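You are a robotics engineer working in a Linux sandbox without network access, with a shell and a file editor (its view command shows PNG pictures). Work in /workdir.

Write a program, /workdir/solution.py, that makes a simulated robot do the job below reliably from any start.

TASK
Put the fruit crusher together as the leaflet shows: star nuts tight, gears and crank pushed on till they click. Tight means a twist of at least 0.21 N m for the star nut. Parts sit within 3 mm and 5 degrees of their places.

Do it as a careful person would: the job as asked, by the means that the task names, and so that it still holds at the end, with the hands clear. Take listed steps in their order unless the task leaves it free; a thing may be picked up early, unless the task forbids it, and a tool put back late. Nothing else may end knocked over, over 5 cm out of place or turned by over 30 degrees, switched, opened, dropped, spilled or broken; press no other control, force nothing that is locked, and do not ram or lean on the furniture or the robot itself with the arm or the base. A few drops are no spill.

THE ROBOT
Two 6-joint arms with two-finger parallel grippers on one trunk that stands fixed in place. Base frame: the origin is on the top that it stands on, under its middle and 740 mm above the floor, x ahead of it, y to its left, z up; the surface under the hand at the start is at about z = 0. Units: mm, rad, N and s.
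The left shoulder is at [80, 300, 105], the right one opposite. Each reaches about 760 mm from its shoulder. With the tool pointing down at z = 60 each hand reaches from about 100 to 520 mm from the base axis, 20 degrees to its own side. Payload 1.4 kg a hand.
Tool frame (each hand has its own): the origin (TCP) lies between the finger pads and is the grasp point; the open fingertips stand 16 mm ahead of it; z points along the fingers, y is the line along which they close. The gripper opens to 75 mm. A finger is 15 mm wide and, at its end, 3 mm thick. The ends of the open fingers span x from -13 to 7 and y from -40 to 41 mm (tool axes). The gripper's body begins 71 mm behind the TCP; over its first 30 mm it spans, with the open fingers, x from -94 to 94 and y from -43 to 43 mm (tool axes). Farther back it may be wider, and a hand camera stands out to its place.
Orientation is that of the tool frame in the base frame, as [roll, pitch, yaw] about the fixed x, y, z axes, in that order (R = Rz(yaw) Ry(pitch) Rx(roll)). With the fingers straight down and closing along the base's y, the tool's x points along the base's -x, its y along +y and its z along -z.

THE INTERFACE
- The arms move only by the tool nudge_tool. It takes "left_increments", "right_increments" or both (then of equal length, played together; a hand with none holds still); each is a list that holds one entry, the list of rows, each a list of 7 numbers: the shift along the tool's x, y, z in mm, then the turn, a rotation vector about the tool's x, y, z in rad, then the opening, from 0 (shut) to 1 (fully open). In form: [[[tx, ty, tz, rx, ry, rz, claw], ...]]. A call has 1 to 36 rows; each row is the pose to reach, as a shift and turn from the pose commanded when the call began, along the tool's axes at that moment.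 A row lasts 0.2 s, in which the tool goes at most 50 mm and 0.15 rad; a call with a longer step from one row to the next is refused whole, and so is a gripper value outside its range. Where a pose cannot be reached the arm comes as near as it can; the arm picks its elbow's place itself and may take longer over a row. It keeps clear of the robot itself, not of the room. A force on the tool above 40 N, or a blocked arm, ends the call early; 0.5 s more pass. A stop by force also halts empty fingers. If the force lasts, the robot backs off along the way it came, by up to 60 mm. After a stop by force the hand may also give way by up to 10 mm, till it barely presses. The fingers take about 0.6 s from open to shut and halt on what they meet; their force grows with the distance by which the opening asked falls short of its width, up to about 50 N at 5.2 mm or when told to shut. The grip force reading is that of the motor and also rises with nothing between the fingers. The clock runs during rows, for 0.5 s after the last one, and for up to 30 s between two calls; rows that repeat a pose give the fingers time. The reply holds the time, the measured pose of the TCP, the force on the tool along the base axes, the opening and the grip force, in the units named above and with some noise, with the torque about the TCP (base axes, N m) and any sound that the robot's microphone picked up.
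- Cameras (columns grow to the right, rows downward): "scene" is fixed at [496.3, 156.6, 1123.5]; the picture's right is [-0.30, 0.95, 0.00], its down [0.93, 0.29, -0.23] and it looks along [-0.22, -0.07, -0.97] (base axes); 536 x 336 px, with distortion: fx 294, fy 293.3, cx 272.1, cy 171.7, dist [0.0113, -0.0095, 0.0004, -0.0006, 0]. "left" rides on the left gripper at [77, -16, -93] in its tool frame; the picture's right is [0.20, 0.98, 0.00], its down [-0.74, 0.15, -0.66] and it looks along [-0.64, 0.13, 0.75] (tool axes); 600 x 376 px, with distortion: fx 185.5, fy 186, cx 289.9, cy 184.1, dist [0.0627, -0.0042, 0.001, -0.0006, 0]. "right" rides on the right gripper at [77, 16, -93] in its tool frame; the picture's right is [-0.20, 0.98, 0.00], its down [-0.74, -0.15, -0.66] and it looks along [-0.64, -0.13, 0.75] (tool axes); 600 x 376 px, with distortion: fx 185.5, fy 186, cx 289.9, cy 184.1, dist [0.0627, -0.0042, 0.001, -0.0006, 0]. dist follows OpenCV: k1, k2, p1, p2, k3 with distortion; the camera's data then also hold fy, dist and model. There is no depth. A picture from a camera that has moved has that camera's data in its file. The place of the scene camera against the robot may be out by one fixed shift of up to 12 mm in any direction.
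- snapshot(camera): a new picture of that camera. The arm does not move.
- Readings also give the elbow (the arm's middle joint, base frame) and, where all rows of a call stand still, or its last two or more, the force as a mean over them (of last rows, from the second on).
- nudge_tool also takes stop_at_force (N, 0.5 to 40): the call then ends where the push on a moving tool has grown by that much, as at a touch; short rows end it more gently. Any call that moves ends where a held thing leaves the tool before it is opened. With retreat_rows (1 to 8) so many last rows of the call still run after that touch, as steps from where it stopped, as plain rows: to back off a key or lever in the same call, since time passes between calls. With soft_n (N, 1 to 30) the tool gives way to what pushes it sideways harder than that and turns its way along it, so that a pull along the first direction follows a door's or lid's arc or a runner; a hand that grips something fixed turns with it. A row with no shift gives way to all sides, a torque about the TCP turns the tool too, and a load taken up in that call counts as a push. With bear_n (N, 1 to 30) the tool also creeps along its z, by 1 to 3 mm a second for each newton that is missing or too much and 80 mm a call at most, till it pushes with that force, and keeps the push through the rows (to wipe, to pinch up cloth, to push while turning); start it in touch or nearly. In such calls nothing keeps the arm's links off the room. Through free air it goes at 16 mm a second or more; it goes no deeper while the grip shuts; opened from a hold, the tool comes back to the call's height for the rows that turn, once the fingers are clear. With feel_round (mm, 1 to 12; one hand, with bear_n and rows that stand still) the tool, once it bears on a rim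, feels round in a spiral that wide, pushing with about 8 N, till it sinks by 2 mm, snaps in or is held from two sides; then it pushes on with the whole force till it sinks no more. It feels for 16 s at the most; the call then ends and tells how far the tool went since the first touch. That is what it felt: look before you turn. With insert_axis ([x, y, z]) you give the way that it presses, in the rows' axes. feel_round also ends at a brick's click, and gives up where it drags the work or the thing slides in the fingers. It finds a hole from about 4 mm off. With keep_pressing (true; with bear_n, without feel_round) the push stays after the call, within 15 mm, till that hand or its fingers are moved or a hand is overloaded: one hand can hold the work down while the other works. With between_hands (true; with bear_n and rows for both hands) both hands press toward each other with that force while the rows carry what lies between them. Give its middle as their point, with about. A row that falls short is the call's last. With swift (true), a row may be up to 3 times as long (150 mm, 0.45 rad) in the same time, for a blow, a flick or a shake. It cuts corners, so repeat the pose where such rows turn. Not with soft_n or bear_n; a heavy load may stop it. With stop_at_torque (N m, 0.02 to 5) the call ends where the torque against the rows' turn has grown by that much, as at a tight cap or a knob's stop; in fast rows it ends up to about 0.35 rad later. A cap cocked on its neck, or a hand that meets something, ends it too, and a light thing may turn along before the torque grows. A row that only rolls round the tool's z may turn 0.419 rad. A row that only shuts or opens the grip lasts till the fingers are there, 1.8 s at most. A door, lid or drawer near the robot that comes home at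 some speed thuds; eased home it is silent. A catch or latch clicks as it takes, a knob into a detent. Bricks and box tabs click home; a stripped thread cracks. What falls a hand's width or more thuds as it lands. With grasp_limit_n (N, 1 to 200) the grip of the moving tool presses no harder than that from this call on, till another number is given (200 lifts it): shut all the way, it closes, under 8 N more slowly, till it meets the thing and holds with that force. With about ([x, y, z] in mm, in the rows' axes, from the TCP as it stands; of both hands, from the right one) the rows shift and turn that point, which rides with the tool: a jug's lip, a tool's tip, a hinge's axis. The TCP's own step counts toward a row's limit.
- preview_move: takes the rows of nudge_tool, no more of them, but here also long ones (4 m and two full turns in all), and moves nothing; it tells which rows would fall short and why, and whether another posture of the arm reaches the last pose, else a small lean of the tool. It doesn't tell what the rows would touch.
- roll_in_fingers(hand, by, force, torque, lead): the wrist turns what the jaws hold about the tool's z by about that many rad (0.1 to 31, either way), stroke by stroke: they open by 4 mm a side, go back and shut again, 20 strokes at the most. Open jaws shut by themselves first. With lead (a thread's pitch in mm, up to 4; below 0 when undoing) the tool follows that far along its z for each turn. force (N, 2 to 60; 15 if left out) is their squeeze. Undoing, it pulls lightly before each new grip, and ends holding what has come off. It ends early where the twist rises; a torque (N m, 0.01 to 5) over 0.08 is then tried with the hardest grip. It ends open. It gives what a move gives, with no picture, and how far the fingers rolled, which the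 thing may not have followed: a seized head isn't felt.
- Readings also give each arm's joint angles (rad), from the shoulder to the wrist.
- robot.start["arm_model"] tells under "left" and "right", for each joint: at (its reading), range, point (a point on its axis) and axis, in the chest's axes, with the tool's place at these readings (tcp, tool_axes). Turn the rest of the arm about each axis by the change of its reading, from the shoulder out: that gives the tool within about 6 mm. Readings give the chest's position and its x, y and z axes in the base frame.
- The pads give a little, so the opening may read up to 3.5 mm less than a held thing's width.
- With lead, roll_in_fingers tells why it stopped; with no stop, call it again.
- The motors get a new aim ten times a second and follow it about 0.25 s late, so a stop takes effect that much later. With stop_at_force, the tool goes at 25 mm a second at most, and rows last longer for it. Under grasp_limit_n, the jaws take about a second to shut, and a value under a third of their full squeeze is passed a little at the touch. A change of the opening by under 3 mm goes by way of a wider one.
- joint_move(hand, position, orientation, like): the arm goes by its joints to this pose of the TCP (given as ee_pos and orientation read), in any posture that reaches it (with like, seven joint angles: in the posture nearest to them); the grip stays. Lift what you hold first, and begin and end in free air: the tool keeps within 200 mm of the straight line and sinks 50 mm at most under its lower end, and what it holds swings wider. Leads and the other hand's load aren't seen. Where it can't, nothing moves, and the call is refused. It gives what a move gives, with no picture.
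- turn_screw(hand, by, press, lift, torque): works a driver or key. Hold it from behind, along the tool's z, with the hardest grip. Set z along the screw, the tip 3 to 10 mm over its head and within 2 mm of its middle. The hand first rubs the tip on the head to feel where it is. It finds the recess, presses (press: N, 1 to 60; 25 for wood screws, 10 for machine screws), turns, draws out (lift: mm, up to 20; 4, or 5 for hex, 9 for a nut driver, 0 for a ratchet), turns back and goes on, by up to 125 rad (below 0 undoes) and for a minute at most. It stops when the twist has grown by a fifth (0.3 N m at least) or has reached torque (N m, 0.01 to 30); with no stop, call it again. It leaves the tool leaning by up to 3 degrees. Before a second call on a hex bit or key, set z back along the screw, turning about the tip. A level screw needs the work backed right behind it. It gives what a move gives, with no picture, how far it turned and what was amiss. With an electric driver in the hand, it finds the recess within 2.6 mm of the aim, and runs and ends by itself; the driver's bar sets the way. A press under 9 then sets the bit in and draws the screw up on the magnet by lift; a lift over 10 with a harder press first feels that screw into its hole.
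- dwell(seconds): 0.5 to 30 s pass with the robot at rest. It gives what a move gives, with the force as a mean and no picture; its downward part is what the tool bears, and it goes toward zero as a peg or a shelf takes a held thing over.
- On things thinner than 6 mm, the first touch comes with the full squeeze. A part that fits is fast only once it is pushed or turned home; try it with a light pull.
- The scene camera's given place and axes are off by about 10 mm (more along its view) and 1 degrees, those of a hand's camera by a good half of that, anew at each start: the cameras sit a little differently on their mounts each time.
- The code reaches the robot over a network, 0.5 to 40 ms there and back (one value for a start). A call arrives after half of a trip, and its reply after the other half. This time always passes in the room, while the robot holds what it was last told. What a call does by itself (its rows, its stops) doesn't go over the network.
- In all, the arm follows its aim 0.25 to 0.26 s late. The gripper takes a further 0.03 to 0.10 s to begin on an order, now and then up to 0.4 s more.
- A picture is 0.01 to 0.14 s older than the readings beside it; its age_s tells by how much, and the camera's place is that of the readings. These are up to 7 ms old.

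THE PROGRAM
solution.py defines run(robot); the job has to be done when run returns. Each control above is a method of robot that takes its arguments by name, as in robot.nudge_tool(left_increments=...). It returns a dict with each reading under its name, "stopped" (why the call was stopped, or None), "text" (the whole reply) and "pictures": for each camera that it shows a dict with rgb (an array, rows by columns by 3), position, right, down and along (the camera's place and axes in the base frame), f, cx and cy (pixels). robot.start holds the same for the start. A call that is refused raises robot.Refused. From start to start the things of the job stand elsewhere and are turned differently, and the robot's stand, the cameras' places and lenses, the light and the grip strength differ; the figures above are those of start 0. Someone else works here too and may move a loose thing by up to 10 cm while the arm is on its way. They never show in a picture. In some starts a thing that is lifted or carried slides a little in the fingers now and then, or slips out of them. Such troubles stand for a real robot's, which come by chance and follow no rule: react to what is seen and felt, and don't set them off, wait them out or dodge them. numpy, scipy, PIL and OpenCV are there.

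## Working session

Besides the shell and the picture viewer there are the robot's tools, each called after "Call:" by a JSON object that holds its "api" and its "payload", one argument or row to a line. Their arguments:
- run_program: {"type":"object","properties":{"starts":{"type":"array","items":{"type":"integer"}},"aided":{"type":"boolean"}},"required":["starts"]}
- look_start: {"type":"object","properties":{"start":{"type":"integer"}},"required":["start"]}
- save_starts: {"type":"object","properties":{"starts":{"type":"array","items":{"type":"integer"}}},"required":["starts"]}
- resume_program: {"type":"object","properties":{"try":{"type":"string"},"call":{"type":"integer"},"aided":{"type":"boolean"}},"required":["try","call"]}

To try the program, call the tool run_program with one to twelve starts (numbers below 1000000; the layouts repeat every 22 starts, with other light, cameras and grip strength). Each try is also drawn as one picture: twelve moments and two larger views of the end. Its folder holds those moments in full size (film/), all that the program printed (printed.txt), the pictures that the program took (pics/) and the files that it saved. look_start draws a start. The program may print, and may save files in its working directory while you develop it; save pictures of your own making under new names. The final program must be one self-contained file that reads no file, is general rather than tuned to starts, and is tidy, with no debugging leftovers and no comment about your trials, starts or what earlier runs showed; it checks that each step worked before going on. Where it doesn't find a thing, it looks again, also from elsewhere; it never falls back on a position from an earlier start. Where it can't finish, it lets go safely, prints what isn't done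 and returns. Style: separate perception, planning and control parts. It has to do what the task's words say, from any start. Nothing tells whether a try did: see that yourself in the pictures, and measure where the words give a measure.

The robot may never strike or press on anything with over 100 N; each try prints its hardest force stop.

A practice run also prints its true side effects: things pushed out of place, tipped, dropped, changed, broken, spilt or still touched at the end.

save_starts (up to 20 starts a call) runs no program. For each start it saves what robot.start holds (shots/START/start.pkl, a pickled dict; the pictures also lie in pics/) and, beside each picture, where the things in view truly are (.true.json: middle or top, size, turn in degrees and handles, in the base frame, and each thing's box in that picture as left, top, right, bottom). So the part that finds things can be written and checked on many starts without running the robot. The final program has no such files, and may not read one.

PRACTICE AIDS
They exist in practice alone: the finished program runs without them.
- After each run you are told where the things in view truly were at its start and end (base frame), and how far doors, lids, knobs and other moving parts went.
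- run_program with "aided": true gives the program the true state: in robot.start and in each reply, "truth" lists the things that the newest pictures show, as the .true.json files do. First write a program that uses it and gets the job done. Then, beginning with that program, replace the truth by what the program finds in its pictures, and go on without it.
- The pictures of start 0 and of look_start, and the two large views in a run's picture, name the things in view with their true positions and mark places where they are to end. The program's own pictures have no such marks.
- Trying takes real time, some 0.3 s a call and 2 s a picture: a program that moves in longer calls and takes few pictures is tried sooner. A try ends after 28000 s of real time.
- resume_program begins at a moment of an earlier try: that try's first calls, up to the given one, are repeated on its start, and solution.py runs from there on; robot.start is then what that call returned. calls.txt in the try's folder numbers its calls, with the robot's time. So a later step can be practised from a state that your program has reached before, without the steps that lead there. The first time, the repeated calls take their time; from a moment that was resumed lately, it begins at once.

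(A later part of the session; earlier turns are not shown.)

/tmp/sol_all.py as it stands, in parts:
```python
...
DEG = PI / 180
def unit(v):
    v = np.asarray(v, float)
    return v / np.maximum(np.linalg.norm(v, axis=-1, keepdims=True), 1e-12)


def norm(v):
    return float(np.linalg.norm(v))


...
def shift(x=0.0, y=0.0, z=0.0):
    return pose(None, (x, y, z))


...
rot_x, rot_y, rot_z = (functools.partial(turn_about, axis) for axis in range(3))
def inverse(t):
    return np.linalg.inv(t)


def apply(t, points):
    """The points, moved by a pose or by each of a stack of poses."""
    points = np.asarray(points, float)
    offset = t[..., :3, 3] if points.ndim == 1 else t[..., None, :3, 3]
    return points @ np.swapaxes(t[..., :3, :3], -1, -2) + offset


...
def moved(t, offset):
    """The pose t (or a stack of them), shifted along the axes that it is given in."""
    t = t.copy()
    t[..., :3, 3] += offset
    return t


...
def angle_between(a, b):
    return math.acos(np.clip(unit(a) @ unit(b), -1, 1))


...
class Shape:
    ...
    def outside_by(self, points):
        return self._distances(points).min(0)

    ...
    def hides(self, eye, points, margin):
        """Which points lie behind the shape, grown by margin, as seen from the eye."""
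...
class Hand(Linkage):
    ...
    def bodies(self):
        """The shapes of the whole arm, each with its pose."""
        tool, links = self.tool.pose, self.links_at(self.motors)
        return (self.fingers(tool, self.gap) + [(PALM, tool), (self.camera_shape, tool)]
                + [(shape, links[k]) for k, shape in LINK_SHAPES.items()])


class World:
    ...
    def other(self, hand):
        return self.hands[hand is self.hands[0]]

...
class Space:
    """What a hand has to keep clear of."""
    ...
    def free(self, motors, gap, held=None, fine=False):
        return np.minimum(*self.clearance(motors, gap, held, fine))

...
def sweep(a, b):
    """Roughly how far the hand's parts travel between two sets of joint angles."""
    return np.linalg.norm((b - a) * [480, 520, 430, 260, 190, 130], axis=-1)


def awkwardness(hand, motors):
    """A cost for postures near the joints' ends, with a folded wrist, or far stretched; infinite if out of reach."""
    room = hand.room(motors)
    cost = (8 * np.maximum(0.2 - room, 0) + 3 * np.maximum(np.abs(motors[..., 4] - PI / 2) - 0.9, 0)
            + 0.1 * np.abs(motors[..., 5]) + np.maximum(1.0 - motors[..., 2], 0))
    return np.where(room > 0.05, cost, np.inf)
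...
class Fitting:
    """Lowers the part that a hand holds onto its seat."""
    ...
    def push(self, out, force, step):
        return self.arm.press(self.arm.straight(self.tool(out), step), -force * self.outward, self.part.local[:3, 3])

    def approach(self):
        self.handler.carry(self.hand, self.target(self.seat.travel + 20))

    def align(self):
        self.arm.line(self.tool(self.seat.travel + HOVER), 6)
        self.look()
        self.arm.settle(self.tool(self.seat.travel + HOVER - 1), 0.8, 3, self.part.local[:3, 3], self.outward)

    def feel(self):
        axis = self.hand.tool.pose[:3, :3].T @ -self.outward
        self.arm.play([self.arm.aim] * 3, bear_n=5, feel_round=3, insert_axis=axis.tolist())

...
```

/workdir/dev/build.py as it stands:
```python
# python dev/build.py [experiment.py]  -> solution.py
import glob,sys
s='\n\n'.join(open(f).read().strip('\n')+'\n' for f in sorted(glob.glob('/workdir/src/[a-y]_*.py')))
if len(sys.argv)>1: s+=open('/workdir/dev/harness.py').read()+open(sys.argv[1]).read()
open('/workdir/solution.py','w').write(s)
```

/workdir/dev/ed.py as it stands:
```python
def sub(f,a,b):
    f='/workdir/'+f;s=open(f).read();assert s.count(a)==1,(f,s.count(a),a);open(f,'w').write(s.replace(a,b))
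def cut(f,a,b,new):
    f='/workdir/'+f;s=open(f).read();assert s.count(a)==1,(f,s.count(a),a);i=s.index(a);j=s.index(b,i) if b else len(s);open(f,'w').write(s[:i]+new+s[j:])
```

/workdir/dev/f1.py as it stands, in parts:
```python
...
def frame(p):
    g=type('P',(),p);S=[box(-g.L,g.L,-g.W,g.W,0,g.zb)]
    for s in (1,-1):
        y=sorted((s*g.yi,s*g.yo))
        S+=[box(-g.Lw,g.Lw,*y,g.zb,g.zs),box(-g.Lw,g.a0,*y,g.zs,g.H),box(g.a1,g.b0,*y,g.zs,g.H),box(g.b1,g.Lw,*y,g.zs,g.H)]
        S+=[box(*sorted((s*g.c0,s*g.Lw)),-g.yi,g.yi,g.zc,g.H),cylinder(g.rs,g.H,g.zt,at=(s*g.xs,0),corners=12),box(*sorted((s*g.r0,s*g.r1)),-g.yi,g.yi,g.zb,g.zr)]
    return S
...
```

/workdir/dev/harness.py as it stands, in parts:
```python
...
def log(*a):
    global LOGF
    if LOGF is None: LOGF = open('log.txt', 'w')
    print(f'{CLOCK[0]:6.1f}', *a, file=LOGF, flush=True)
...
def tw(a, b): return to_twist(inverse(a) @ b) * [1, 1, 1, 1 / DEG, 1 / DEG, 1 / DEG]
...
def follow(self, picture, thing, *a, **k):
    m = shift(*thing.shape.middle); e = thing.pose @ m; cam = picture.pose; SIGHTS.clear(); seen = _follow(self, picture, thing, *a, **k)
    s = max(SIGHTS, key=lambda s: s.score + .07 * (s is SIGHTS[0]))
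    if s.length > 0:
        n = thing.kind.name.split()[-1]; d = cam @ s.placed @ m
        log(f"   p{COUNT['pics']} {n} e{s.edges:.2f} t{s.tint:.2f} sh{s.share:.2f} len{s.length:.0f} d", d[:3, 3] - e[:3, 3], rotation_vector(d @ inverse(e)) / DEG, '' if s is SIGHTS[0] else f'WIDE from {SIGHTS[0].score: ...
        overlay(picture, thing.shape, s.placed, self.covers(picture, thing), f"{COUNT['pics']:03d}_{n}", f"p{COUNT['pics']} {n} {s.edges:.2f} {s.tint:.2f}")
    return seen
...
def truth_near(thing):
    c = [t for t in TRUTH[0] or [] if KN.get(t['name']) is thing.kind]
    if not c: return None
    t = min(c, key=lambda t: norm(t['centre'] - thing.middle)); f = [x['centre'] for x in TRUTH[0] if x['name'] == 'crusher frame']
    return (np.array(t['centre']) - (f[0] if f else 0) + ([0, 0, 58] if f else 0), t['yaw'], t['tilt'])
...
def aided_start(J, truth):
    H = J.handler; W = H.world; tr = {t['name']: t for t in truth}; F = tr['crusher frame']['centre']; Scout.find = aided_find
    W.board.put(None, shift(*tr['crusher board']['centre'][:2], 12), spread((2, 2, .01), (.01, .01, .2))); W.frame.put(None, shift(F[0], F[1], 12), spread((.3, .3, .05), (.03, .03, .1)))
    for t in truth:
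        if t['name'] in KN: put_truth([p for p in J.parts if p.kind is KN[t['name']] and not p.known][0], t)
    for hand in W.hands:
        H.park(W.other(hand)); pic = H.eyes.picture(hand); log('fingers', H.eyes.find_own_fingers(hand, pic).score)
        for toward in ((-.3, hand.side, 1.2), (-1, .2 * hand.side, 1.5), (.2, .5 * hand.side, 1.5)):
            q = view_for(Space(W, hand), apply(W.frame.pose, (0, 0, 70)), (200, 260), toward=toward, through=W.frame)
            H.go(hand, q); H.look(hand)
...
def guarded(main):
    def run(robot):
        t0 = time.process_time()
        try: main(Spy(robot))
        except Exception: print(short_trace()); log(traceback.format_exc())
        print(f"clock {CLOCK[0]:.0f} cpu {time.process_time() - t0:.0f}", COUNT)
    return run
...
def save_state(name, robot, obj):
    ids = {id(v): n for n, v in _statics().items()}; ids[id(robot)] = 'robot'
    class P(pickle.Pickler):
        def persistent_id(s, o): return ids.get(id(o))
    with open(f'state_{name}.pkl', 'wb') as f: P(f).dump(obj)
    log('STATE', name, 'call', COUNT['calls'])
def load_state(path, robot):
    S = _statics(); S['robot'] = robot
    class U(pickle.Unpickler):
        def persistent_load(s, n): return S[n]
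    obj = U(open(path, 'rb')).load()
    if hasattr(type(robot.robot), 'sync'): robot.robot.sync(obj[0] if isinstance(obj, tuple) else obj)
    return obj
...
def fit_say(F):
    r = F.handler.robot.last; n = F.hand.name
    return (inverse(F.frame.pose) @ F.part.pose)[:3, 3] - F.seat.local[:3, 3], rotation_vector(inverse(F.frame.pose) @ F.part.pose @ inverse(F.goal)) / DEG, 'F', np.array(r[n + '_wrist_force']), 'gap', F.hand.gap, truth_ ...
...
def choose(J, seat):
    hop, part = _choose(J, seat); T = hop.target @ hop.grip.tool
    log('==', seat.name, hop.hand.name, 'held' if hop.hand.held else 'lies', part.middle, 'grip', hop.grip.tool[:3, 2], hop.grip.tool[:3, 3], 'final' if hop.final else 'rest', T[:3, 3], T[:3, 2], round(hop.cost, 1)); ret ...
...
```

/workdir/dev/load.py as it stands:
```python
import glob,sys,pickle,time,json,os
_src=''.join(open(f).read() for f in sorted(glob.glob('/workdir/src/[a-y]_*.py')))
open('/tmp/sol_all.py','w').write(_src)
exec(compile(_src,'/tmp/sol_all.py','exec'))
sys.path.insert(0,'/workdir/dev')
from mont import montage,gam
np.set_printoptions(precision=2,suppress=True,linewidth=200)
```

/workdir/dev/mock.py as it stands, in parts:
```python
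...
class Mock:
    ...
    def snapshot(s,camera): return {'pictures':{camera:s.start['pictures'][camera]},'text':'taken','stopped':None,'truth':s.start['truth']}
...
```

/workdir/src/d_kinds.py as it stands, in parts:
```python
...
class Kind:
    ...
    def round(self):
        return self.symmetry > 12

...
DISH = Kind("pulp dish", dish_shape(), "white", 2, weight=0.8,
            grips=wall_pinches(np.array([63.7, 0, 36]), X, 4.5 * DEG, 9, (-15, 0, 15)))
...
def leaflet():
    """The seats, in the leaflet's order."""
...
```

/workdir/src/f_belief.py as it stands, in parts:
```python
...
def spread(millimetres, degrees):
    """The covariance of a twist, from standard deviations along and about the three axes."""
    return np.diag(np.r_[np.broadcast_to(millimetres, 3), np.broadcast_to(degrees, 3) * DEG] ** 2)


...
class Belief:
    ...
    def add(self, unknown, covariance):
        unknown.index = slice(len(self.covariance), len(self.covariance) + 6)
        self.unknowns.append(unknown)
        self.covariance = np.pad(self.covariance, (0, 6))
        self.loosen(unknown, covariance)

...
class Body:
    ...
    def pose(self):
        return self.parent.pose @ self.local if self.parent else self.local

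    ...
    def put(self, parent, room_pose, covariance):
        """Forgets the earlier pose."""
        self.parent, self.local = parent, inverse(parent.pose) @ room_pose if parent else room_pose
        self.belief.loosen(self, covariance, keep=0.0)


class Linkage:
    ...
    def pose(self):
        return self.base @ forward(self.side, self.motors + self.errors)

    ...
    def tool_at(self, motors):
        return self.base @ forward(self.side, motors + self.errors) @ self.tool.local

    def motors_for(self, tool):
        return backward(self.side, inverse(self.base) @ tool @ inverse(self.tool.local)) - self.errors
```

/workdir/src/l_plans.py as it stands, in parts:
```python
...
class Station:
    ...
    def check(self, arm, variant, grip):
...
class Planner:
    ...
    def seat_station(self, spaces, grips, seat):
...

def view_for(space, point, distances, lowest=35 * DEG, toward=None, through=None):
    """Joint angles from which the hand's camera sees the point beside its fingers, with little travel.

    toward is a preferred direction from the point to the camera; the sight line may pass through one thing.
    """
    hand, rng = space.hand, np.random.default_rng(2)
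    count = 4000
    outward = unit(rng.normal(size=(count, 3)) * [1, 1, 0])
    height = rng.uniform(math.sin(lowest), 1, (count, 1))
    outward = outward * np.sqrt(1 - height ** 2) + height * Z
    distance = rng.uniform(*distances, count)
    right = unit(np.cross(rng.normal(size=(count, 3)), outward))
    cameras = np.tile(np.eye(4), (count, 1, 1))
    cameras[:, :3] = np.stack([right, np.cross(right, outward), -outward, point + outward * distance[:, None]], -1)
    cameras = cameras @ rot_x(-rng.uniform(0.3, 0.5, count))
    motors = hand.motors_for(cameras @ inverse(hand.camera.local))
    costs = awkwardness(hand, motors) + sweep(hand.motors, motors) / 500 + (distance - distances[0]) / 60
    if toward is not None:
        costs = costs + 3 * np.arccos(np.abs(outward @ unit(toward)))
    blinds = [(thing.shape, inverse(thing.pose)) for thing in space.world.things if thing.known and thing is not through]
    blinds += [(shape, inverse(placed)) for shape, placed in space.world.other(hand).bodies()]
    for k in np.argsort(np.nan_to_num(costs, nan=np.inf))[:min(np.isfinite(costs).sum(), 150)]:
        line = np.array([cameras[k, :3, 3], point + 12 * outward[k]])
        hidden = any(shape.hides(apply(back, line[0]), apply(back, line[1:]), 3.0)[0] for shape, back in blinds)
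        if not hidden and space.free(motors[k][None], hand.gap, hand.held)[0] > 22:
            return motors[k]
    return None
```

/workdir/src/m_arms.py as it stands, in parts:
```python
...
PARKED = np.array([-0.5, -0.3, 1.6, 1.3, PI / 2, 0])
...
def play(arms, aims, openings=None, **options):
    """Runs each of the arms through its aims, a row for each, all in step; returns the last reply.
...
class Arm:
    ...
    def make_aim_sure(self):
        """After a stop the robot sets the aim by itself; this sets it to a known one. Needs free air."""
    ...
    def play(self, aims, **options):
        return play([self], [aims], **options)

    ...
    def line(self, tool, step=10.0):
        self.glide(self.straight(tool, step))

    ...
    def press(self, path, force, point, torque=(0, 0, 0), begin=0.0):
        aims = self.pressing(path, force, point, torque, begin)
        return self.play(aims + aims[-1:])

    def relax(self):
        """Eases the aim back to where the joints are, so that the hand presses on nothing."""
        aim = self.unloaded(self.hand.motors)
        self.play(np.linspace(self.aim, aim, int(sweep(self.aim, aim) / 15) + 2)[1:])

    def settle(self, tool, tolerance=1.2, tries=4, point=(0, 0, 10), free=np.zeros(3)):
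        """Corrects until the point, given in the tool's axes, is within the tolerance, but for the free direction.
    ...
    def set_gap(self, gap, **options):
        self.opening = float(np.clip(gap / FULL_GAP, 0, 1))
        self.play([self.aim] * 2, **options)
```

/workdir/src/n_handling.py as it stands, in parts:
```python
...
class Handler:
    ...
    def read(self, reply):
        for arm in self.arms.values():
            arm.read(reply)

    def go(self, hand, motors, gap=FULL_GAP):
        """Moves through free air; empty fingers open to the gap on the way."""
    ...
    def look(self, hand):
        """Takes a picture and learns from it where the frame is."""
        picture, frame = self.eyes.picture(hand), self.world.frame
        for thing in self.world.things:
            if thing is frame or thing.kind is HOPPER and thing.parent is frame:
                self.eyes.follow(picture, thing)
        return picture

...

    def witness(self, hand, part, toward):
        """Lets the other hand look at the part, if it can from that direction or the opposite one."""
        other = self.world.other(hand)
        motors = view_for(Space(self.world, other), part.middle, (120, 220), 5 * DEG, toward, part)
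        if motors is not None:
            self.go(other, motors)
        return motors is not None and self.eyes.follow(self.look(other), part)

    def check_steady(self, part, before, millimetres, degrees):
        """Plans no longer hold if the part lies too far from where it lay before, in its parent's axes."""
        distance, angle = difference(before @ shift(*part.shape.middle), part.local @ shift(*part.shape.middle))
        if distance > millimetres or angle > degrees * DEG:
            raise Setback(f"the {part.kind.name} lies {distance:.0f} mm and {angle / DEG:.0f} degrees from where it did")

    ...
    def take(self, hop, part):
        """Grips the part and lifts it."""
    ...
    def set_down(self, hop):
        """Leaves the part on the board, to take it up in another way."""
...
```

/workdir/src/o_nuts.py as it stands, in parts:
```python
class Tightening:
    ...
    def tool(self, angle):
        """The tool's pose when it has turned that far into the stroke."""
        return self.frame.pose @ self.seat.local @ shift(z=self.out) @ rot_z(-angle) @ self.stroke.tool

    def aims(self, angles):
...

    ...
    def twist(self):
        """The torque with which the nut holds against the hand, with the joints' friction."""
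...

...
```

```bash
cd /workdir; cat runs/016_start8/log.txt | grep -v STATE | cut -c1-220
```

```text
 476.8    p1 frame e0.65 t0.50 sh0.30 len999 d [-0.7 -0.8  0.7] [-0.1 -0.2 -0.2]  
 476.8    p1 hopper e0.68 t0.12 sh0.82 len1880 d [-0.5  2.2 -0.6] [ 0.3  0.4 -0.5]  
 476.8    p1 nut e0.67 t0.47 sh1.00 len192 d [-0.1 -0.4  0. ] [0.2 0.1 1. ]  
 476.8 stroke left 95.0 [ 0. -0. -1.] [-0.  1. 27.]
 481.3    p2 frame e0.75 t0.24 sh0.23 len669 d [-1.   0.4 -0.7] [ 0.1  0.4 -0.3]  
 481.3    p2 hopper e0.67 t0.52 sh0.84 len2708 d [-0.2  0.8  0.9] [-0.5 -0.1 -0. ]  
 481.3    p2 nut e0.57 t0.36 sh1.00 len199 d [-0.3 -0.1 -0.4] [-0.  -0.   0.2]  
 483.4    settle 2.8 in 2
 484.5    p3 frame e0.82 t0.16 sh0.24 len811 d [-0.5  1.3 -0.2] [ 0.3  0.3 -0. ]  
 484.5    p3 hopper e0.72 t0.48 sh0.73 len2571 d [-0.4  0.9  0.2] [-0.3 -0.1 -0.2]  
 484.5    p3 nut e0.58 t0.28 sh1.00 len210 d [-0.  -0.1 -0.4] [ 0.  -0.   0.1]  
 490.5    settle 1.7 in 4
 495.9 k0 out 8.4 err [ 0.6 -0.3  3.  -0.  -0.  -0.1] trim 1.8 twist 0.06 F [ 0.5 -5.3  1.9] gap 29.2 5.3 (array([-95.,   0., 127.]), 117.0, 0) [([290.0, 11.0], 90.0)]
 500.1 k1 out 8.2 err [-0.7  0.1  0.5 -0.   0.  -0.1] trim 2.1 twist 0.07 F [ 1.4 -5.2  2.9] gap 28.9 5.1 (array([-95.,   0., 126.]), 24.0, 0) [([290.0, 11.0], 90.0)]
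 503.4    #295 nudge_tool: stopped in row 11 (left hand): the held thing left the tool; the commanded pose is now the measured one stopped in row 11 (left hand): the held thing left the tool; the commanded pose is now th
 503.4 k2 out 7.9 err [ -4.2  -4.2   1.3   0.8   0.6 -93.3] trim 2.9 twist -0.12 F [ 0.1  6.9 -4.5] gap 33.1 0.1 (array([-95.,   0., 126.]), 13.0, 0) [([290.0, 11.0], 90.0)]
 512.0 k3 out 7.4 err [-2.7 -0.4 -4.3 -0.6 -1.2 -0.4] trim 0.3 twist 0.13 F [-0.7 -4.3  3.8] gap 29.2 4.3 (array([-95.,   0., 126.]), -153.0, 0) [([290.0, 11.0], 90.0)]
 520.6 k4 out 6.9 err [-3.6 -0.5 -0.8 -0.2 -1.2 -0.2] trim -0.1 twist 0.12 F [-0.9 -3.9  2.2] gap 28.9 5.5 (array([-95.,   0., 125.]), 19.0, 0) [([290.0, 11.0], 90.0)]
 523.8    #301 nudge_tool: stopped in row 10 (left hand): the held thing left the tool; the commanded pose is now the measured one stopped in row 10 (left hand): the held thing left the tool; the commanded pose is now th
 523.8 k5 out 6.3 err [ -2.4   0.4   0.4   0.6  -0.8 -95. ] trim 0.1 twist -0.06 F [-0.6 -1.9  0.4] gap 29.2 4.4 (array([-95.,   0., 125.]), 17.0, 0) [([290.0, 11.0], 90.0)]
 531.8 k6 out 5.8 err [-0.7 -0.3 -0.8 -0.4 -0.  -0.7] trim -0.4 twist 0.09 F [ 1.  -5.1  3.4] gap 28.9 5.4 (array([-95.,   0., 124.]), -169.0, 0) [([290.0, 11.0], 90.0)]
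 534.7    #305 nudge_tool: stopped in row 12 (left hand): the held thing left the tool; the commanded pose is now the measured one stopped in row 12 (left hand): the held thing left the tool; the commanded pose is now th
 534.7 k7 out 5.3 err [ -3.   -1.3  -0.9   0.3   0.3 -78.4] trim -0.9 twist -0.14 F [-2.2  7.7  0. ] gap 29.2 3.7 (array([-95.,   0., 124.]), 162.0, 0) [([290.0, 11.0], 90.0)]
 543.1 k8 out 4.7 err [-2.  -0.7  0.8 -0.2 -0.9 -0.7] trim -0.5 twist 0.14 F [-2.4 -0.5 -0.1] gap 28.9 5.4 (array([-95.,   0., 124.]), -26.0, 0) [([290.0, 11.0], 90.0)]
 547.4    #309 nudge_tool: stopped in row 16 (left hand): the held thing left the tool; the commanded pose is now the measured one stopped in row 16 (left hand): the held thing left the tool; the commanded pose is now th
 547.4 k9 out 4.2 err [ -0.4  -1.2   0.4   0.1  -0.5 -18.6] trim -0.2 twist -0.02 F [-0.9  7.5 -0.4] gap 29.2 3.0 (array([-95.,   0., 123.]), -88.0, 0) [([290.0, 11.0], 90.0)]
 555.0 k10 out 3.7 err [-1.5 -0.3 -0.7  0.2 -0.3 -0.4] trim -0.6 twist 0.09 F [ 0.5 -3.4  3. ] gap 28.9 5.9 (array([-95.,   0., 123.]), 85.0, 0) [([290.0, 11.0], 90.0)]
 561.4    #313 nudge_tool: stopped in row 28 (left hand): the held thing left the tool; the commanded pose is now the measured one stopped in row 28 (left hand): the held thing left the tool; the commanded pose is now th
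 561.4 k11 out 3.2 err [ -2.9  -0.2  -0.1   0.3   0.1 -74.6] trim -0.7 twist -0.08 F [-1.7 -0.4 -0.5] gap 29.2 3.7 (array([-95.,   0., 122.]), -37.0, 0) [([290.0, 11.0], 90.0)]
 569.0 k12 out 2.6 err [-1.3 -0.3  0.4  0.4 -0.4 -0.7] trim -0.4 twist 0.09 F [-0.7 -4.3  1.5] gap 28.9 4.6 (array([-95.,   0., 122.]), 136.0, 0) [([290.0, 11.0], 90.0)]
 572.2    #317 nudge_tool: stopped in row 10 (left hand): the held thing left the tool; the commanded pose is now the measured one stopped in row 10 (left hand): the held thing left the tool; the commanded pose is now th
 572.2 k13 out 2.1 err [ -3.1   0.7   0.7   0.7   0.1 -94.8] trim -0.0 twist -0.1 F [-1.8  4.1  0. ] gap 29.2 2.8 (array([-95.,   0., 122.]), 134.0, 0) [([290.0, 11.0], 90.0)]
 580.4 k14 out 1.6 err [-0.9 -0.9 -1.  -0.6 -0.5 -0.2] trim -0.6 twist 0.09 F [-0.5 -5.1  3. ] gap 28.9 5.5 (array([-95.,   0., 121.]), -52.0, 0) [([290.0, 11.0], 90.0)]
 583.6    #321 nudge_tool: stopped in row 11 (left hand): the held thing left the tool; the commanded pose is now the measured one stopped in row 11 (left hand): the held thing left the tool; the commanded pose is now th
 583.6 k15 out 1.3 err [ -2.7  -0.1   1.    0.4  -0.4 -94.8] trim -0.1 twist -0.05 F [-3.7  4.6 -0.2] gap 29.6 3.7 (array([-95.,   0., 121.]), -56.0, 0) [([290.0, 11.0], 90.0)]
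 588.2 k16 out 1.0 err [-1.9 -0.5 -0.6 -0.2 -0.1 -0.3] trim -0.4 twist 0.08 F [-0.3 -4.4  3.3] gap 29.2 4.5 (array([-95.,   0., 121.]), -149.0, 0) [([290.0, 11.0], 90.0)]
 592.2 k17 out 0.8 err [-2.5 -0.6  0.7  0.1 -0.7 -0.5] trim -0.0 twist 0.13 F [-1.  -4.3  2.8] gap 28.9 5.4 (array([-95.,   0., 120.]), 118.0, 0) [([290.0, 11.0], 90.0)]
 596.4 k18 out 0.5 err [ 2.4 -0.3 -0.6 -0.1  0.8 -0.3] trim -0.4 twist 0.07 F [ 0.  -5.5  1.6] gap 29.2 6.2 (array([-95.,   0., 120.]), 52.0, 0) [([290.0, 11.0], 90.0)]
 600.2 k19 out 0.3 err [-2.7 -0.4  0.4  0.  -0.6 -0.3] trim -0.1 twist 0.08 F [-2.1 -2.4  1.4] gap 28.9 5.8 (array([-95.,   0., 120.]), -41.0, 0) [([290.0, 11.0], 90.0)]
 604.4 k20 out 0 err [-0.7 -0.6 -0.4 -0.2 -0.3 -1.3] trim -0.3 twist 0.15 F [-0.1 -5.5  2.7] gap 28.9 5.9 (array([-95.,   0., 119.]), -116.0, 0) [([290.0, 11.0], 90.0)]
 607.6    #333 nudge_tool: stopped in row 10 (left hand): the held thing left the tool; the commanded pose is now the measured one stopped in row 10 (left hand): the held thing left the tool; the commanded pose is now th
 607.6 k21 out 0 err [ -3.    1.1   0.5  -0.4  -0.1 -94.8] trim -0.0 twist 0.03 F [-3.1  4.5  0.8] gap 29.2 0.0 (array([-95.,   0., 119.]), -118.0, 0) [([290.0, 11.0], 90.0)]
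 612.4 k22 out 0 err [ 1.2 -0.4 -0.7 -0.4 -0.1 -1. ] trim -0.5 twist 0.15 F [-0.3 -2.4  1.9] gap 28.9 5.7 (array([-95.,   0., 119.]), -121.0, 0) [([290.0, 11.0], 90.0)]
 615.6    #337 nudge_tool: stopped in row 11 (left hand): the held thing left the tool; the commanded pose is now the measured one stopped in row 11 (left hand): the held thing left the tool; the commanded pose is now th
 615.6 k23 out 0 err [ -2.4   3.5   0.4  -0.7  -0.7 -94.5] trim -0.2 twist -0.0 F [ 1.4 -2.6  2.7] gap 29.2 4.2 (array([-95.,   0., 119.]), -123.0, 0) [([290.0, 11.0], 90.0)]
 620.4 k24 out 0 err [ 2.1 -0.5 -0.7 -0.5  0.3 -0.9] trim -0.6 twist 0.15 F [ 0.2 -6.1  3.3] gap 29.2 5.5 (array([-95.,   0., 119.]), -123.0, 0) [([290.0, 11.0], 90.0)]
 623.4    #341 nudge_tool: stopped in row 11 (left hand): the held thing left the tool; the commanded pose is now the measured one stopped in row 11 (left hand): the held thing left the tool; the commanded pose is now th
 623.4 k25 out 0 err [ -2.4   0.7   0.7   0.3  -0.3 -94.9] trim -0.3 twist 0.04 F [-2.2  3.2 -0.1] gap 29.2 3.4 (array([-95.,   0., 119.]), -125.0, 0) [([290.0, 11.0], 90.0)]
 627.6    #343 nudge_tool: stopped in row 14 (left hand): the held thing left the tool; the commanded pose is now the measured one stopped in row 14 (left hand): the held thing left the tool; the commanded pose is now th
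 627.6 k26 out 0 err [ -3.1  -1.4  -0.5  -0.4  -0.3 -91.1] trim -0.5 twist -0.03 F [-3.2  5.7 -0.6] gap 29.2 3.5 (array([-95.,   0., 119.]), -137.0, 0) [([290.0, 11.0], 90.0)]
 632.4 k27 out 0 err [ 0.5 -0.4 -1.6  0.1 -0.2 -0.6] trim -1.5 twist 0.15 F [-0.3 -5.3  2.6] gap 29.2 4.6 (array([-95.,   0., 119.]), -137.0, 0) [([290.0, 11.0], 90.0)]
 635.6    #347 nudge_tool: stopped in row 10 (left hand): the held thing left the tool; the commanded pose is now the measured one stopped in row 10 (left hand): the held thing left the tool; the commanded pose is now th
 635.6 k28 out 0 err [ -5.2   1.   -0.1   0.4  -0.7 -95. ] trim -1.6 twist -0.0 F [-2.3  2.2 -1.9] gap 42.9 0.1 (array([-95.,   0., 119.]), -138.0, 0) [([290.0, 11.0], 90.0)]
 639.1    #349 nudge_tool: stopped in row 14 (left hand): the held thing left the tool; the commanded pose is now the measured one stopped in row 14 (left hand): the held thing left the tool; the commanded pose is now th
 639.1 k29 out 0 err [ -3.7   2.   -0.1  -1.2  -0.6 -91.1] trim -1.6 twist -0.09 F [-0.4  0.4  0.2] gap 29.2 2.6 (array([-95.,   0., 119.]), -149.0, 0) [([290.0, 11.0], 90.0)]
 643.9 k30 out 0 err [ 0.6 -0.6  0.9 -0.1 -0.4 -0.9] trim -1.0 twist 0.14 F [ 0.1 -3.7  1.1] gap 29.2 4.5 (array([-95.,   0., 119.]), -149.0, 0) [([290.0, 11.0], 90.0)]
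 646.8    #353 nudge_tool: stopped in row 12 (left hand): the held thing left the tool; the commanded pose is now the measured one stopped in row 12 (left hand): the held thing left the tool; the commanded pose is now th
 646.8 k31 out 0 err [ -2.9   0.    0.    0.4  -1.1 -83.9] trim -1.0 twist -0.05 F [-4.6  9.4  0.3] gap 29.2 4.0 (array([-95.,   0., 119.]), -153.0, 0) [([290.0, 11.0], 90.0)]
 651.6 k32 out 0 err [-1.1 -0.3  0.  -0.  -0.3 -0.7] trim -1.0 twist 0.15 F [ 0.4 -6.4  4.8] gap 28.9 5.4 (array([-95.,   0., 119.]), -153.0, 0) [([290.0, 11.0], 90.0)]
 656.6    #357 nudge_tool: stopped in row 16 (left hand): the held thing left the tool; the commanded pose is now the measured one stopped in row 16 (left hand): the held thing left the tool; the commanded pose is now th
 656.6 k33 out 0 err [-1.4 -0.4  2.   0.4 -0.5 -1.8] trim 0.2 twist -0.02 F [-1.6  2.3 -3.4] gap 30.8 0.1 (array([-95.,   0., 119.]), -155.0, 0) [([290.0, 11.0], 90.0)]
 660.8 k34 out 0 err [ 0.2  0.2 -0.9 -0.3  0.3 -0.8] trim -0.3 twist 0.06 F [ 0.  -1.9  0.6] gap 28.9 5.9 (array([-95.,   0., 119.]), -155.0, 0) [([290.0, 11.0], 90.0)]
 666.0    #361 nudge_tool: stopped in row 16 (left hand): the held thing left the tool; the commanded pose is now the measured one stopped in row 16 (left hand): the held thing left the tool; the commanded pose is now th
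 666.0 k35 out 0 err [-1.7 -0.3  0.2 -0.3 -0.5 -1.4] trim -0.2 twist -0.01 F [ 0.  -0.6 -0.9] gap 29.2 3.1 (array([-95.,   0., 119.]), -156.0, 0) [([290.0, 11.0], 90.0)]
 670.0 k36 out 0 err [-0.2 -0.5 -0.4 -0.1 -0.3 -0.6] trim -0.4 twist 0.15 F [ 0.9 -3.2  2.2] gap 28.9 5.2 (array([-95.,   0., 119.]), -156.0, 0) [([290.0, 11.0], 90.0)]
 672.9    #365 nudge_tool: stopped in row 12 (left hand): the held thing left the tool; the commanded pose is now the measured one stopped in row 12 (left hand): the held thing left the tool; the commanded pose is now th
 672.9 k37 out 0 err [ -3.7  -0.2  -0.7  -0.2  -0.8 -84.1] trim -0.9 twist -0.11 F [-3.1  6.1  0.5] gap 29.2 4.1 (array([-95.,   0., 119.]), -158.0, 0) [([290.0, 11.0], 90.0)]
 677.7 k38 out 0 err [-0.7 -0.3  1.2 -0.1 -0.2 -1.5] trim -0.2 twist 0.12 F [-0.8 -4.   1.6] gap 28.9 5.5 (array([-95.,   0., 119.]), -158.0, 0) [([290.0, 11.0], 90.0)]
 680.9    #369 nudge_tool: stopped in row 10 (left hand): the held thing left the tool; the commanded pose is now the measured one stopped in row 10 (left hand): the held thing left the tool; the commanded pose is now th
 680.9 k39 out 0 err [ -5.6   3.5   0.5   0.4  -1.2 -95.2] trim 0.1 twist 0.06 F [ 0.4 -4.8  2.3] gap 41.7 0.1 (array([-95.,   0., 119.]), -158.0, 0) [([290.0, 11.0], 90.0)]
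 685.7 k40 out 0 err [ 2.7 -0.7 -1.  -0.3  0.4 -0.9] trim -0.5 twist 0.19 F [-0.2 -3.8  1.1] gap 28.9 5.3 (array([-95.,   0., 119.]), -157.0, 0) [([290.0, 11.0], 90.0)]
 688.9    #373 nudge_tool: stopped in row 11 (left hand): the held thing left the tool; the commanded pose is now the measured one stopped in row 11 (left hand): the held thing left the tool; the commanded pose is now th
 688.9 k41 out 0 err [ -2.1   4.6   0.2  -0.9  -0.8 -94.8] trim -0.3 twist 0.12 F [ 1.8 -6.4  2.5] gap 29.2 3.7 (array([-95.,   0., 119.]), -157.0, 0) [([290.0, 11.0], 90.0)]
 693.5 k42 out 0 err [ 2.  -0.5 -0.3 -0.5  0.3 -0.4] trim -0.5 twist 0.14 F [ 0.3 -3.5  1.6] gap 29.2 4.8 (array([-95.,   0., 119.]), -157.0, 0) [([290.0, 11.0], 90.0)]
 697.7 k43 out 0 err [ 0.8 -0.7  0.4 -0.2 -0.7 -0.7] trim -0.3 twist 0.12 F [-0.3 -4.1  2.3] gap 28.9 5.6 (array([-95.,   0., 119.]), -157.0, 0) [([290.0, 11.0], 90.0)]
 700.9    #379 nudge_tool: stopped in row 11 (left hand): the held thing left the tool; the commanded pose is now the measured one stopped in row 11 (left hand): the held thing left the tool; the commanded pose is now th
 700.9 k44 out 0 err [ -3.4  -2.3  -0.    0.6   0.1 -94. ] trim -0.3 twist -0.09 F [-1.7  5.2  0.7] gap 29.2 2.8 (array([-95.,   0., 119.]), -157.0, 0) [([290.0, 11.0], 90.0)]
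```

```bash
cd /workdir/dev; export OMP_NUM_THREADS=1 OPENBLAS_NUM_THREADS=1
cat > x4.py <<'E'
def frame_truth(): return [(t['centre'][:2], t['yaw']) for t in TRUTH[0] if t['name'] == 'crusher frame']
def peek(F, label):
    H = F.handler; o = H.world.other(F.hand); pic = H.look(o); H.eyes.follow(pic, F.part)
    log(label, *fit_say(F), 'T', F.arm.torque.round(2).tolist(), frame_truth())
def main(robot):
    J, Tg = load_state('/workdir/runs/016_start8/state_end.pkl', robot); H = J.handler; W = J.world; COUNT['calls'] = 380
    arm = Tg.arm; hand = Tg.hand; Tg.out = 1
    arm.set_gap(38); arm.make_aim_sure(); arm.settle(Tg.tool(0)); arm.set_gap(0)
    for a in np.arange(4, 95, 4):
        r = arm.play(Tg.aims([a * DEG] * 2)); H.robot.snapshot(camera='scene')
        log(a, 'hand', (tw(Tg.tool(0), hand.tool.pose)[5]).round(1), 'twist', Tg.twist.round(2), 'F', arm.force, truth_near(Tg.nut), frame_truth())
        if Tg.twist > 1.6 or 'crack' in r['text']: break
    arm.relax(); arm.set_gap(38); arm.line(hand.tool.pose @ shift(z=-25))
    J.seats[8].part.local = J.seats[8].local @ shift(z=1); H.look(hand)
    seat = J.seats[10]
    for _ in range(6):
        hop, part = J.choose(seat)
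        if not hop.hand.held: H.take(hop, part)
        elif hop.final: break
        else: H.set_down(hop)
    F = Fitting(H, hop, seat); arm = F.arm; hand = F.hand
    F.approach(); save_state('a', robot, (J, F)); F.align(); log('witness', H.witness(hand, part, Z)); peek(F, 'witness')
    arm.settle(F.tool(seat.travel + 3), 0.6, 4, part.local[:3, 3], F.outward); peek(F, 'settled'); save_state('b', robot, (J, F))
    F.push(seat.travel - 4, 1.5, 1.5); peek(F, 'pushed')
    if F.out > seat.travel - 3: F.feel(); peek(F, 'felt')
    save_state('c', robot, (J, F))
    if F.out < seat.travel - 3:
        F.push(0, 1, 3); peek(F, 'slid'); save_state('d', robot, (J, F))
        for f in (3, 6, 9, 12, 16, 20):
            r = arm.press([hand.motors], -f * F.outward, part.local[:3, 3], begin=.6); peek(F, f'f{f}')
            if 'click' in r['text']: break
run = guarded(main)
E
python build.py x4.py; python mock.py 8; grep -v ' p[0-9]' /tmp/mock/log.txt | tail -22 | cut -c1-200
```

```text
clock 62 cpu 1 {'calls': 468, 'pics': 39}
  41.6 == white gear left held [419.9 245.4  51.5] grip [ 0.   0.4 -0.9] [ 0.  -3.6 26.4] final [311.9 104.5  97.7] [ 0.  -0.9 -0.4] 6.5
  47.9 STATE a call 446
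  49.2  look [ 0.8 45.3 -0.2] [0.  0.1 0.3] F [ 0.5  0.  -0.1] gap 20.5 (array([130., 235.,  10.]), -125.0, 0)
  50.1    settle 0.4 in 1
  50.1  align [ 0.  44.9  0.2] [-0.   0.   0.1] F [ 0.5  0.  -0.1] gap 20.5 (array([130., 235.,  10.]), -125.0, 0)
  50.1 witness False
  50.1 witness [ 0.  44.9  0.2] [-0.   0.   0.1] F [ 0.5  0.  -0.1] gap 20.5 (array([130., 235.,  10.]), -125.0, 0) T [0.0, 0.02, -0.04] [([290.0, 10.0], 90.0)]
  51.0    settle 0.5 in 1
  51.0 settled [ 0.  44.3  0.1] [ 0.  -0.1 -0.1] F [ 0.5  0.  -0.1] gap 20.5 (array([130., 235.,  10.]), -125.0, 0) T [0.0, 0.02, -0.04] [([290.0, 10.0], 90.0)]
  51.0 STATE b call 452
  53.1  push 35.0 1.5 1.5 [-0.8 33.8  0.9] [-0.2  0.  -0.2] F [ 0.5  0.  -0.1] gap 20.5 (array([130., 235.,  10.]), -125.0, 0)
  53.1 pushed [-0.8 33.8  0.9] [-0.2  0.  -0.2] F [ 0.5  0.  -0.1] gap 20.5 (array([130., 235.,  10.]), -125.0, 0) T [0.0, 0.02, -0.04] [([290.0, 10.0], 90.0)]
  53.1 STATE c call 454
  56.2  push 0 1 3 [-1.1 -0.8  1. ] [-0.3  0.1 -0.3] F [ 0.5  0.  -0.1] gap 20.5 (array([130., 235.,  10.]), -125.0, 0)
  56.2 slid [-1.1 -0.8  1. ] [-0.3  0.1 -0.3] F [ 0.5  0.  -0.1] gap 20.5 (array([130., 235.,  10.]), -125.0, 0) T [0.0, 0.02, -0.04] [([290.0, 10.0], 90.0)]
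  56.2 STATE d call 456
  57.1 f3 [-2.8 -3.   1.2] [-0.3 -0.1 -0.8] F [ 0.5  0.  -0.1] gap 20.5 (array([130., 235.,  10.]), -125.0, 0) T [0.0, 0.02, -0.04] [([290.0, 10.0], 90.0)]
  58.0 f6 [-6.1 -7.3  1.5] [-0.4 -0.5 -1.8] F [ 0.5  0.  -0.1] gap 20.5 (array([130., 235.,  10.]), -125.0, 0) T [0.0, 0.02, -0.04] [([290.0, 10.0], 90.0)]
  58.9 f9 [-11.3 -13.6   3. ] [-0.7 -1.2 -3.3] F [ 0.5  0.  -0.1] gap 20.5 (array([130., 235.,  10.]), -125.0, 0) T [0.0, 0.02, -0.04] [([290.0, 10.0], 90.0)]
  60.0 f12 [-18.1 -21.8   5.3] [-1.3 -2.  -5.3] F [ 0.5  0.  -0.1] gap 20.5 (array([130., 235.,  10.]), -125.0, 0) T [0.0, 0.02, -0.04] [([290.0, 10.0], 90.0)]
  61.1 f16 [-26.8 -32.1   8.4] [-2.1 -3.3 -7.9] F [ 0.5  0.  -0.1] gap 20.5 (array([130., 235.,  10.]), -125.0, 0) T [0.0, 0.02, -0.04] [([290.0, 10.0], 90.0)]
  62.4 f20 [-36.6 -44.4  11.3] [ -2.8  -5.  -10.7] F [ 0.5  0.  -0.1] gap 20.5 (array([130., 235.,  10.]), -125.0, 0) T [0.0, 0.02, -0.04] [([290.0, 10.0], 90.0)]
```

```bash
cd /workdir/dev; export OMP_NUM_THREADS=1 OPENBLAS_NUM_THREADS=1
python - <<'E'
from ed import *
cut('src/l_plans.py',"def view_for(",None,'''def view_for(space, points, distances, lowest=35 * DEG, taste=None, through=()):
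    """Joint angles from which the hand's camera sees the points beside its fingers, with little travel, or None.

    taste gives a cost for directions from the points to the camera; the sight lines may pass through some things.
    """
    hand, rng, count = space.hand, np.random.default_rng(2), 12000
    points = np.atleast_2d(points)
    height = rng.uniform(math.sin(lowest), 1, (count, 1))
    outward = unit(rng.normal(size=(count, 3)) * [1, 1, 0]) * np.sqrt(1 - height ** 2) + height * Z
    distance = rng.uniform(*distances, count)
    right = unit(np.cross(rng.normal(size=(count, 3)), outward))
    cameras = np.tile(np.eye(4), (count, 1, 1))
    cameras[:, :3] = np.stack([right, np.cross(right, outward), -outward,
                               points.mean(0) + outward * distance[:, None]], -1)
    cameras = cameras @ rot_y(rng.uniform(-0.45, 0.45, count)) @ rot_x(-rng.uniform(0.2, 0.55, count))
    motors = hand.motors_for(cameras @ inverse(hand.camera.local))
    costs = awkwardness(hand, motors) + sweep(hand.motors, motors) / 500 + distance / 60 + (taste(outward) if taste else 0)
    order = np.argsort(np.nan_to_num(costs, nan=np.inf))[:np.isfinite(costs).sum()]
    blinds = [(thing.shape, thing.pose) for thing in space.world.things if thing.known and thing not in through]
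    for (shape, placed), point in itertools.product(blinds + space.world.other(hand).bodies(), points):
        back = inverse(placed)
        margin = min(3.0, shape.outside_by(apply(back, point[None]))[0] - 0.5)
        order = order[~shape.hides(apply(back, point), apply(back, cameras[order, :3, 3]), margin)]
    for first in range(0, min(len(order), 600), 30):
        some = motors[order[first:first + 30]]
        some = some[space.free(some, hand.gap, hand.held) > 22]
        if len(some):
            return some[0]
    return None
''')
cut('src/n_handling.py',"    def witness(","    def check_steady(",'''    def witness(self, hand, part, points, taste):
        """Lets the other hand look at the part and the points, and tells whether it saw the part."""
        other = self.world.other(hand)
        motors = view_for(Space(self.world, other), points, (110, 300), 0.0, taste, [part])
        if motors is not None:
            self.go(other, motors)
        return motors is not None and self.eyes.follow(self.look(other), part)

''')
sub('dev/harness.py',"toward=toward, through=W.frame)","taste=lambda d: 3 * np.arccos(d @ unit(toward)), through=[W.frame])")
E
cat > w1.py <<'E'
from worlds import *
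for Fy in (-40,10,60,110):
    W=World();W.board.put(None,shift(330,Fy+10,12),spread(1,.1));W.frame.put(None,shift(290,Fy,12),spread(1,.1))
    for h in W.hands: h.read(PARKED.copy(),np.zeros(6));h.foot.parent.local=shift(z=105)
    P=Planner(W)
    for s in leaflet():
        part=W.add(s.kind);spaces=[Space(W,h,other_arm=False) for h in W.hands];st=P.seat_station(spaces,s.kind.grips,s)
        o=f'{Fy} {s.name[-7:]:8}'
        for a,h in enumerate(W.hands):
            for _ in range(300):
                v,g=np.unravel_index((st.costs[a]+[x.cost for x in s.kind.grips]).argmin(),st.costs[a].shape)
                if (a,v,g) in st.plays or not np.isfinite(st.costs[a,v,g]): break
                st.check(a,v,g)
            if not np.isfinite(st.costs[a,v,g]) or s.kind is DISH: continue
            T=moved(st.tools[v,g],s.outward*(s.travel+8));h.read(h.motors_for(T),np.zeros(6));h.gap=s.kind.grips[g].width;part.put(h.tool,T@inverse(s.kind.grips[g].tool),spread(1,1))
            ot=W.other(h);mouth=part.pose[:3,3]-4*s.outward;own=unit(h.camera.pose[:3,3]-mouth);t0=time.process_time()
            q=view_for(Space(W,ot),[mouth],(110,300),0.,lambda d:4*(d@own)**2,[part])
            o+=f' | {h.name[0]} c{st.costs[a,v,g]:.1f} z{T[:3,2].round(1)} own{own.round(1)}'
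            if q is not None: c=(ot.tool_at(q)@ot.camera.local)[:3,3]-mouth;o+=f' view {unit(c).round(1)} {norm(c):.0f} ang{angle_between(c,own)/DEG:.0f} [{time.process_time()-t0:.1f}]'
            h.read(PARKED.copy(),np.zeros(6));h.gap=75;part.known=False
        part.put(None,W.frame.pose@s.local,spread(1,1));print(o)
E
python w1.py | grep -v 'bearing\|dish'
```

```text
-40  roller  | l c0.1 z[ 0.2 -0.3 -1. ] own[-0.2  0.8  0.6] view [-0.2 -0.7  0.7] 211 ang96 [0.1] | r c0.1 z[ 0.   0.3 -1. ] own[-0.1 -0.8  0.6] view [-0.2  0.6  0.7] 228 ang90 [0.1]
-40  roller  | l c3.4 z[ 0.5 -0.3 -0.8] own[-0.4  0.8  0.5] view [-0.2 -0.7  0.7] 211 ang96 [0.1] | r c3.6 z[ 0.5  0.  -0.9] own[-0.5 -0.6  0.6] view [-0.   0.9  0.5] 202 ang100 [0.1]
-40 hopper   | l c0.1 z[ 0.3 -0.3 -0.9] own[-0.5  0.6  0.7] view [-0.3 -0.8  0.6] 211 ang86 [0.1] | r c0.1 z[ 0.3  0.3 -0.9] own[-0.5 -0.6  0.7] view [-0.5  0.8  0.3] 206 ang91 [0.1]
-40 tar nut  | l c1.3 z[ 0.4 -0.4 -0.8] own[-0.7  0.6  0.4] view [-0.2 -0.9  0.5] 253 ang99 [0.2] | r c0.3 z[ 0.3 -0.  -1. ] own[ 0.4 -0.1  0.9] view [-0.3  0.9  0.3] 241 ang83 [0.1]
-40 tar nut  | r c1.4 z[ 0.2  0.1 -1. ] own[-0.7 -0.1  0.7] view [0.1 1.  0.3] 222 ang88 [0.1]
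-40 te gear  | l c3.6 z[ 0.3 -0.9 -0.4] own[-0.3  0.5  0.8] view [-0.6 -0.   0.8] 253 ang36 [0.1]
-40 ck gear  | l c4.9 z[ 0.  -0.9 -0.4] own[-0.1  1.  -0.2] view [-0.6 -0.   0.8] 253 ang97 [0.1]
-40 crank    | l c5.1 z[ 0.2 -0.9 -0.3] own[-0.3  0.6  0.8] view [-0.6 -0.   0.8] 253 ang41 [0.1]
10  roller  | l c0.1 z[ 0.  -0.3 -1. ] own[-0.1  0.8  0.6] view [-0.2 -0.7  0.7] 211 ang95 [0.1] | r c0.1 z[ 0.   0.3 -1. ] own[-0.1 -0.8  0.6] view [-0.2  0.6  0.7] 228 ang90 [0.1]
10  roller  | l c3.4 z[ 0.5 -0.3 -0.8] own[-0.4  0.8  0.5] view [-0.2 -0.8  0.6] 151 ang107 [0.1] | r c3.6 z[ 0.5  0.  -0.9] own[-0.5 -0.6  0.6] view [-0.   0.9  0.5] 202 ang100 [0.1]
10 hopper   | l c0.1 z[ 0.3 -0.3 -0.9] own[-0.5  0.6  0.7] view [-0.3 -0.8  0.6] 211 ang86 [0.1] | r c0.1 z[ 0.3  0.3 -0.9] own[-0.5 -0.6  0.7] view [-0.5  0.8  0.3] 206 ang91 [0.1]
10 tar nut  | l c1.1 z[ 0.5 -0.3 -0.8] own[-0.9  0.4  0.4] view [-0.1 -0.9  0.4] 256 ang94 [0.1] | r c0.8 z[ 0.1 -0.  -1. ] own[ 0.5 -0.1  0.9] view [-0.3  0.9  0.3] 241 ang86 [0.1]
10 tar nut  | l c2.6 z[ 0.4 -0.  -0.9] own[-0.8 -0.1  0.6] view [ 0.1 -1.   0.2] 245 ang79 [0.1] | r c3.0 z[-0.2  0.6 -0.8] own[ 0.1 -0.9  0.4] view [0.1 0.3 0.9] 197 ang85 [0.1]
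10 te gear  | l c2.4 z[ 0.  -0.9 -0.4] own[0.1 0.6 0.8] view [-0.6 -0.   0.8] 253 ang59 [0.1]
10 ck gear  | l c3.3 z[-0.3 -0.9 -0.3] own[0.6 0.6 0.5] view [-0.7  0.   0.7] 213 ang94 [0.1]
10 crank    | l c4.3 z[ 0.  -0.9 -0.4] own[0.1 0.6 0.8] view [-0.6 -0.   0.8] 253 ang58 [0.1]
60  roller  | l c0.1 z[ 0.2  0.  -1. ] own[-0.2  0.6  0.7] view [-0.3 -0.8  0.6] 211 ang91 [0.1] | r c0.1 z[ 0.2  0.3 -1. ] own[-0.2 -0.8  0.6] view [-0.2  0.6  0.7] 228 ang90 [0.1]
60  roller  | l c3.5 z[ 0.5 -0.3 -0.8] own[-0.4  0.8  0.5] view [-0.2 -0.8  0.6] 151 ang107 [0.1] | r c3.8 z[ 0.5  0.  -0.9] own[-0.5 -0.6  0.6] view [-0.   0.9  0.5] 202 ang100 [0.1]
60 hopper   | l c0.1 z[ 0.3 -0.3 -0.9] own[-0.5  0.6  0.7] view [-0.3 -0.8  0.6] 211 ang86 [0.1] | r c0.1 z[ 0.3  0.3 -0.9] own[-0.5 -0.6  0.7] view [-0.3  0.9  0.3] 241 ang96 [0.2]
60 tar nut  | l c1.0 z[ 0.5 -0.1 -0.9] own[-0.9  0.1  0.5] view [ 0.1 -1.   0.2] 245 ang93 [0.1] | r c1.4 z[ 0.2  0.6 -0.8] own[-0.4 -0.9  0.4] view [0.2 0.4 0.9] 253 ang91 [0.1]
60 tar nut  | l c1.5 z[ 0.3 -0.  -1. ] own[-0.7 -0.1  0.7] view [ 0.1 -1.   0.2] 245 ang78 [0.1] | r c3.2 z[-0.2  0.6 -0.8] own[ 0.1 -0.9  0.4] view [0.1 0.3 0.9] 197 ang85 [0.1]
60 te gear  | l c2.3 z[-0.1 -0.9 -0.4] own[0.3 0.6 0.7] view [-0.6 -0.   0.8] 253 ang70 [0.1]
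60 ck gear  | l c2.8 z[-0.2 -0.9 -0.3] own[0.5 0.6 0.6] view [-0.6 -0.   0.8] 253 ang82 [0.1]
60 crank    | l c4.1 z[-0.1 -0.9 -0.4] own[0.3 0.6 0.7] view [-0.6 -0.   0.8] 253 ang70 [0.1]
110  roller  | l c0.1 z[ 0.2  0.  -1. ] own[-0.2  0.6  0.7] view [-0.3 -0.8  0.6] 211 ang91 [0.1] | r c0.1 z[ 0.5  0.3 -0.8] own[-0.4 -0.8  0.5] view [-0.2  0.6  0.7] 228 ang93 [0.1]
110  roller  | l c3.5 z[ 0.5 -0.3 -0.8] own[-0.4  0.8  0.5] view [-0.2 -0.8  0.6] 151 ang107 [0.1] | r c3.5 z[ 0.5  0.3 -0.8] own[-0.4 -0.8  0.5] view [-0.3  0.9  0.2] 225 ang117 [0.1]
110 hopper   | l c0.1 z[ 0.3 -0.3 -0.9] own[-0.6  0.4  0.7] view [-0.4 -0.7  0.5] 189 ang71 [0.2] | r c0.1 z[ 0.3  0.3 -0.9] own[-0.6 -0.4  0.7] view [0.4 0.7 0.6] 179 ang93 [0.1]
110 tar nut  | l c1.0 z[ 0.5 -0.  -0.9] own[-0.9 -0.1  0.5] view [ 0.1 -1.   0.2] 251 ang82 [0.1] | r c1.1 z[ 0.4  0.6 -0.7] own[-0.6 -0.8  0.3]
110 tar nut  | l c1.3 z[ 0.3 -0.  -1. ] own[-0.7 -0.1  0.7] view [ 0.  -1.   0.1] 220 ang78 [0.1]
110 te gear  | l c2.4 z[ 0.1 -0.9 -0.4] own[-0.1  0.6  0.8]
110 ck gear  | l c3.0 z[ 0.  -0.9 -0.4] own[0.1 0.6 0.8] view [-0.6 -0.   0.8] 253 ang59 [0.1]
110 crank    | l c4.3 z[ 0.1 -0.9 -0.4] own[-0.1  0.6  0.8]
```

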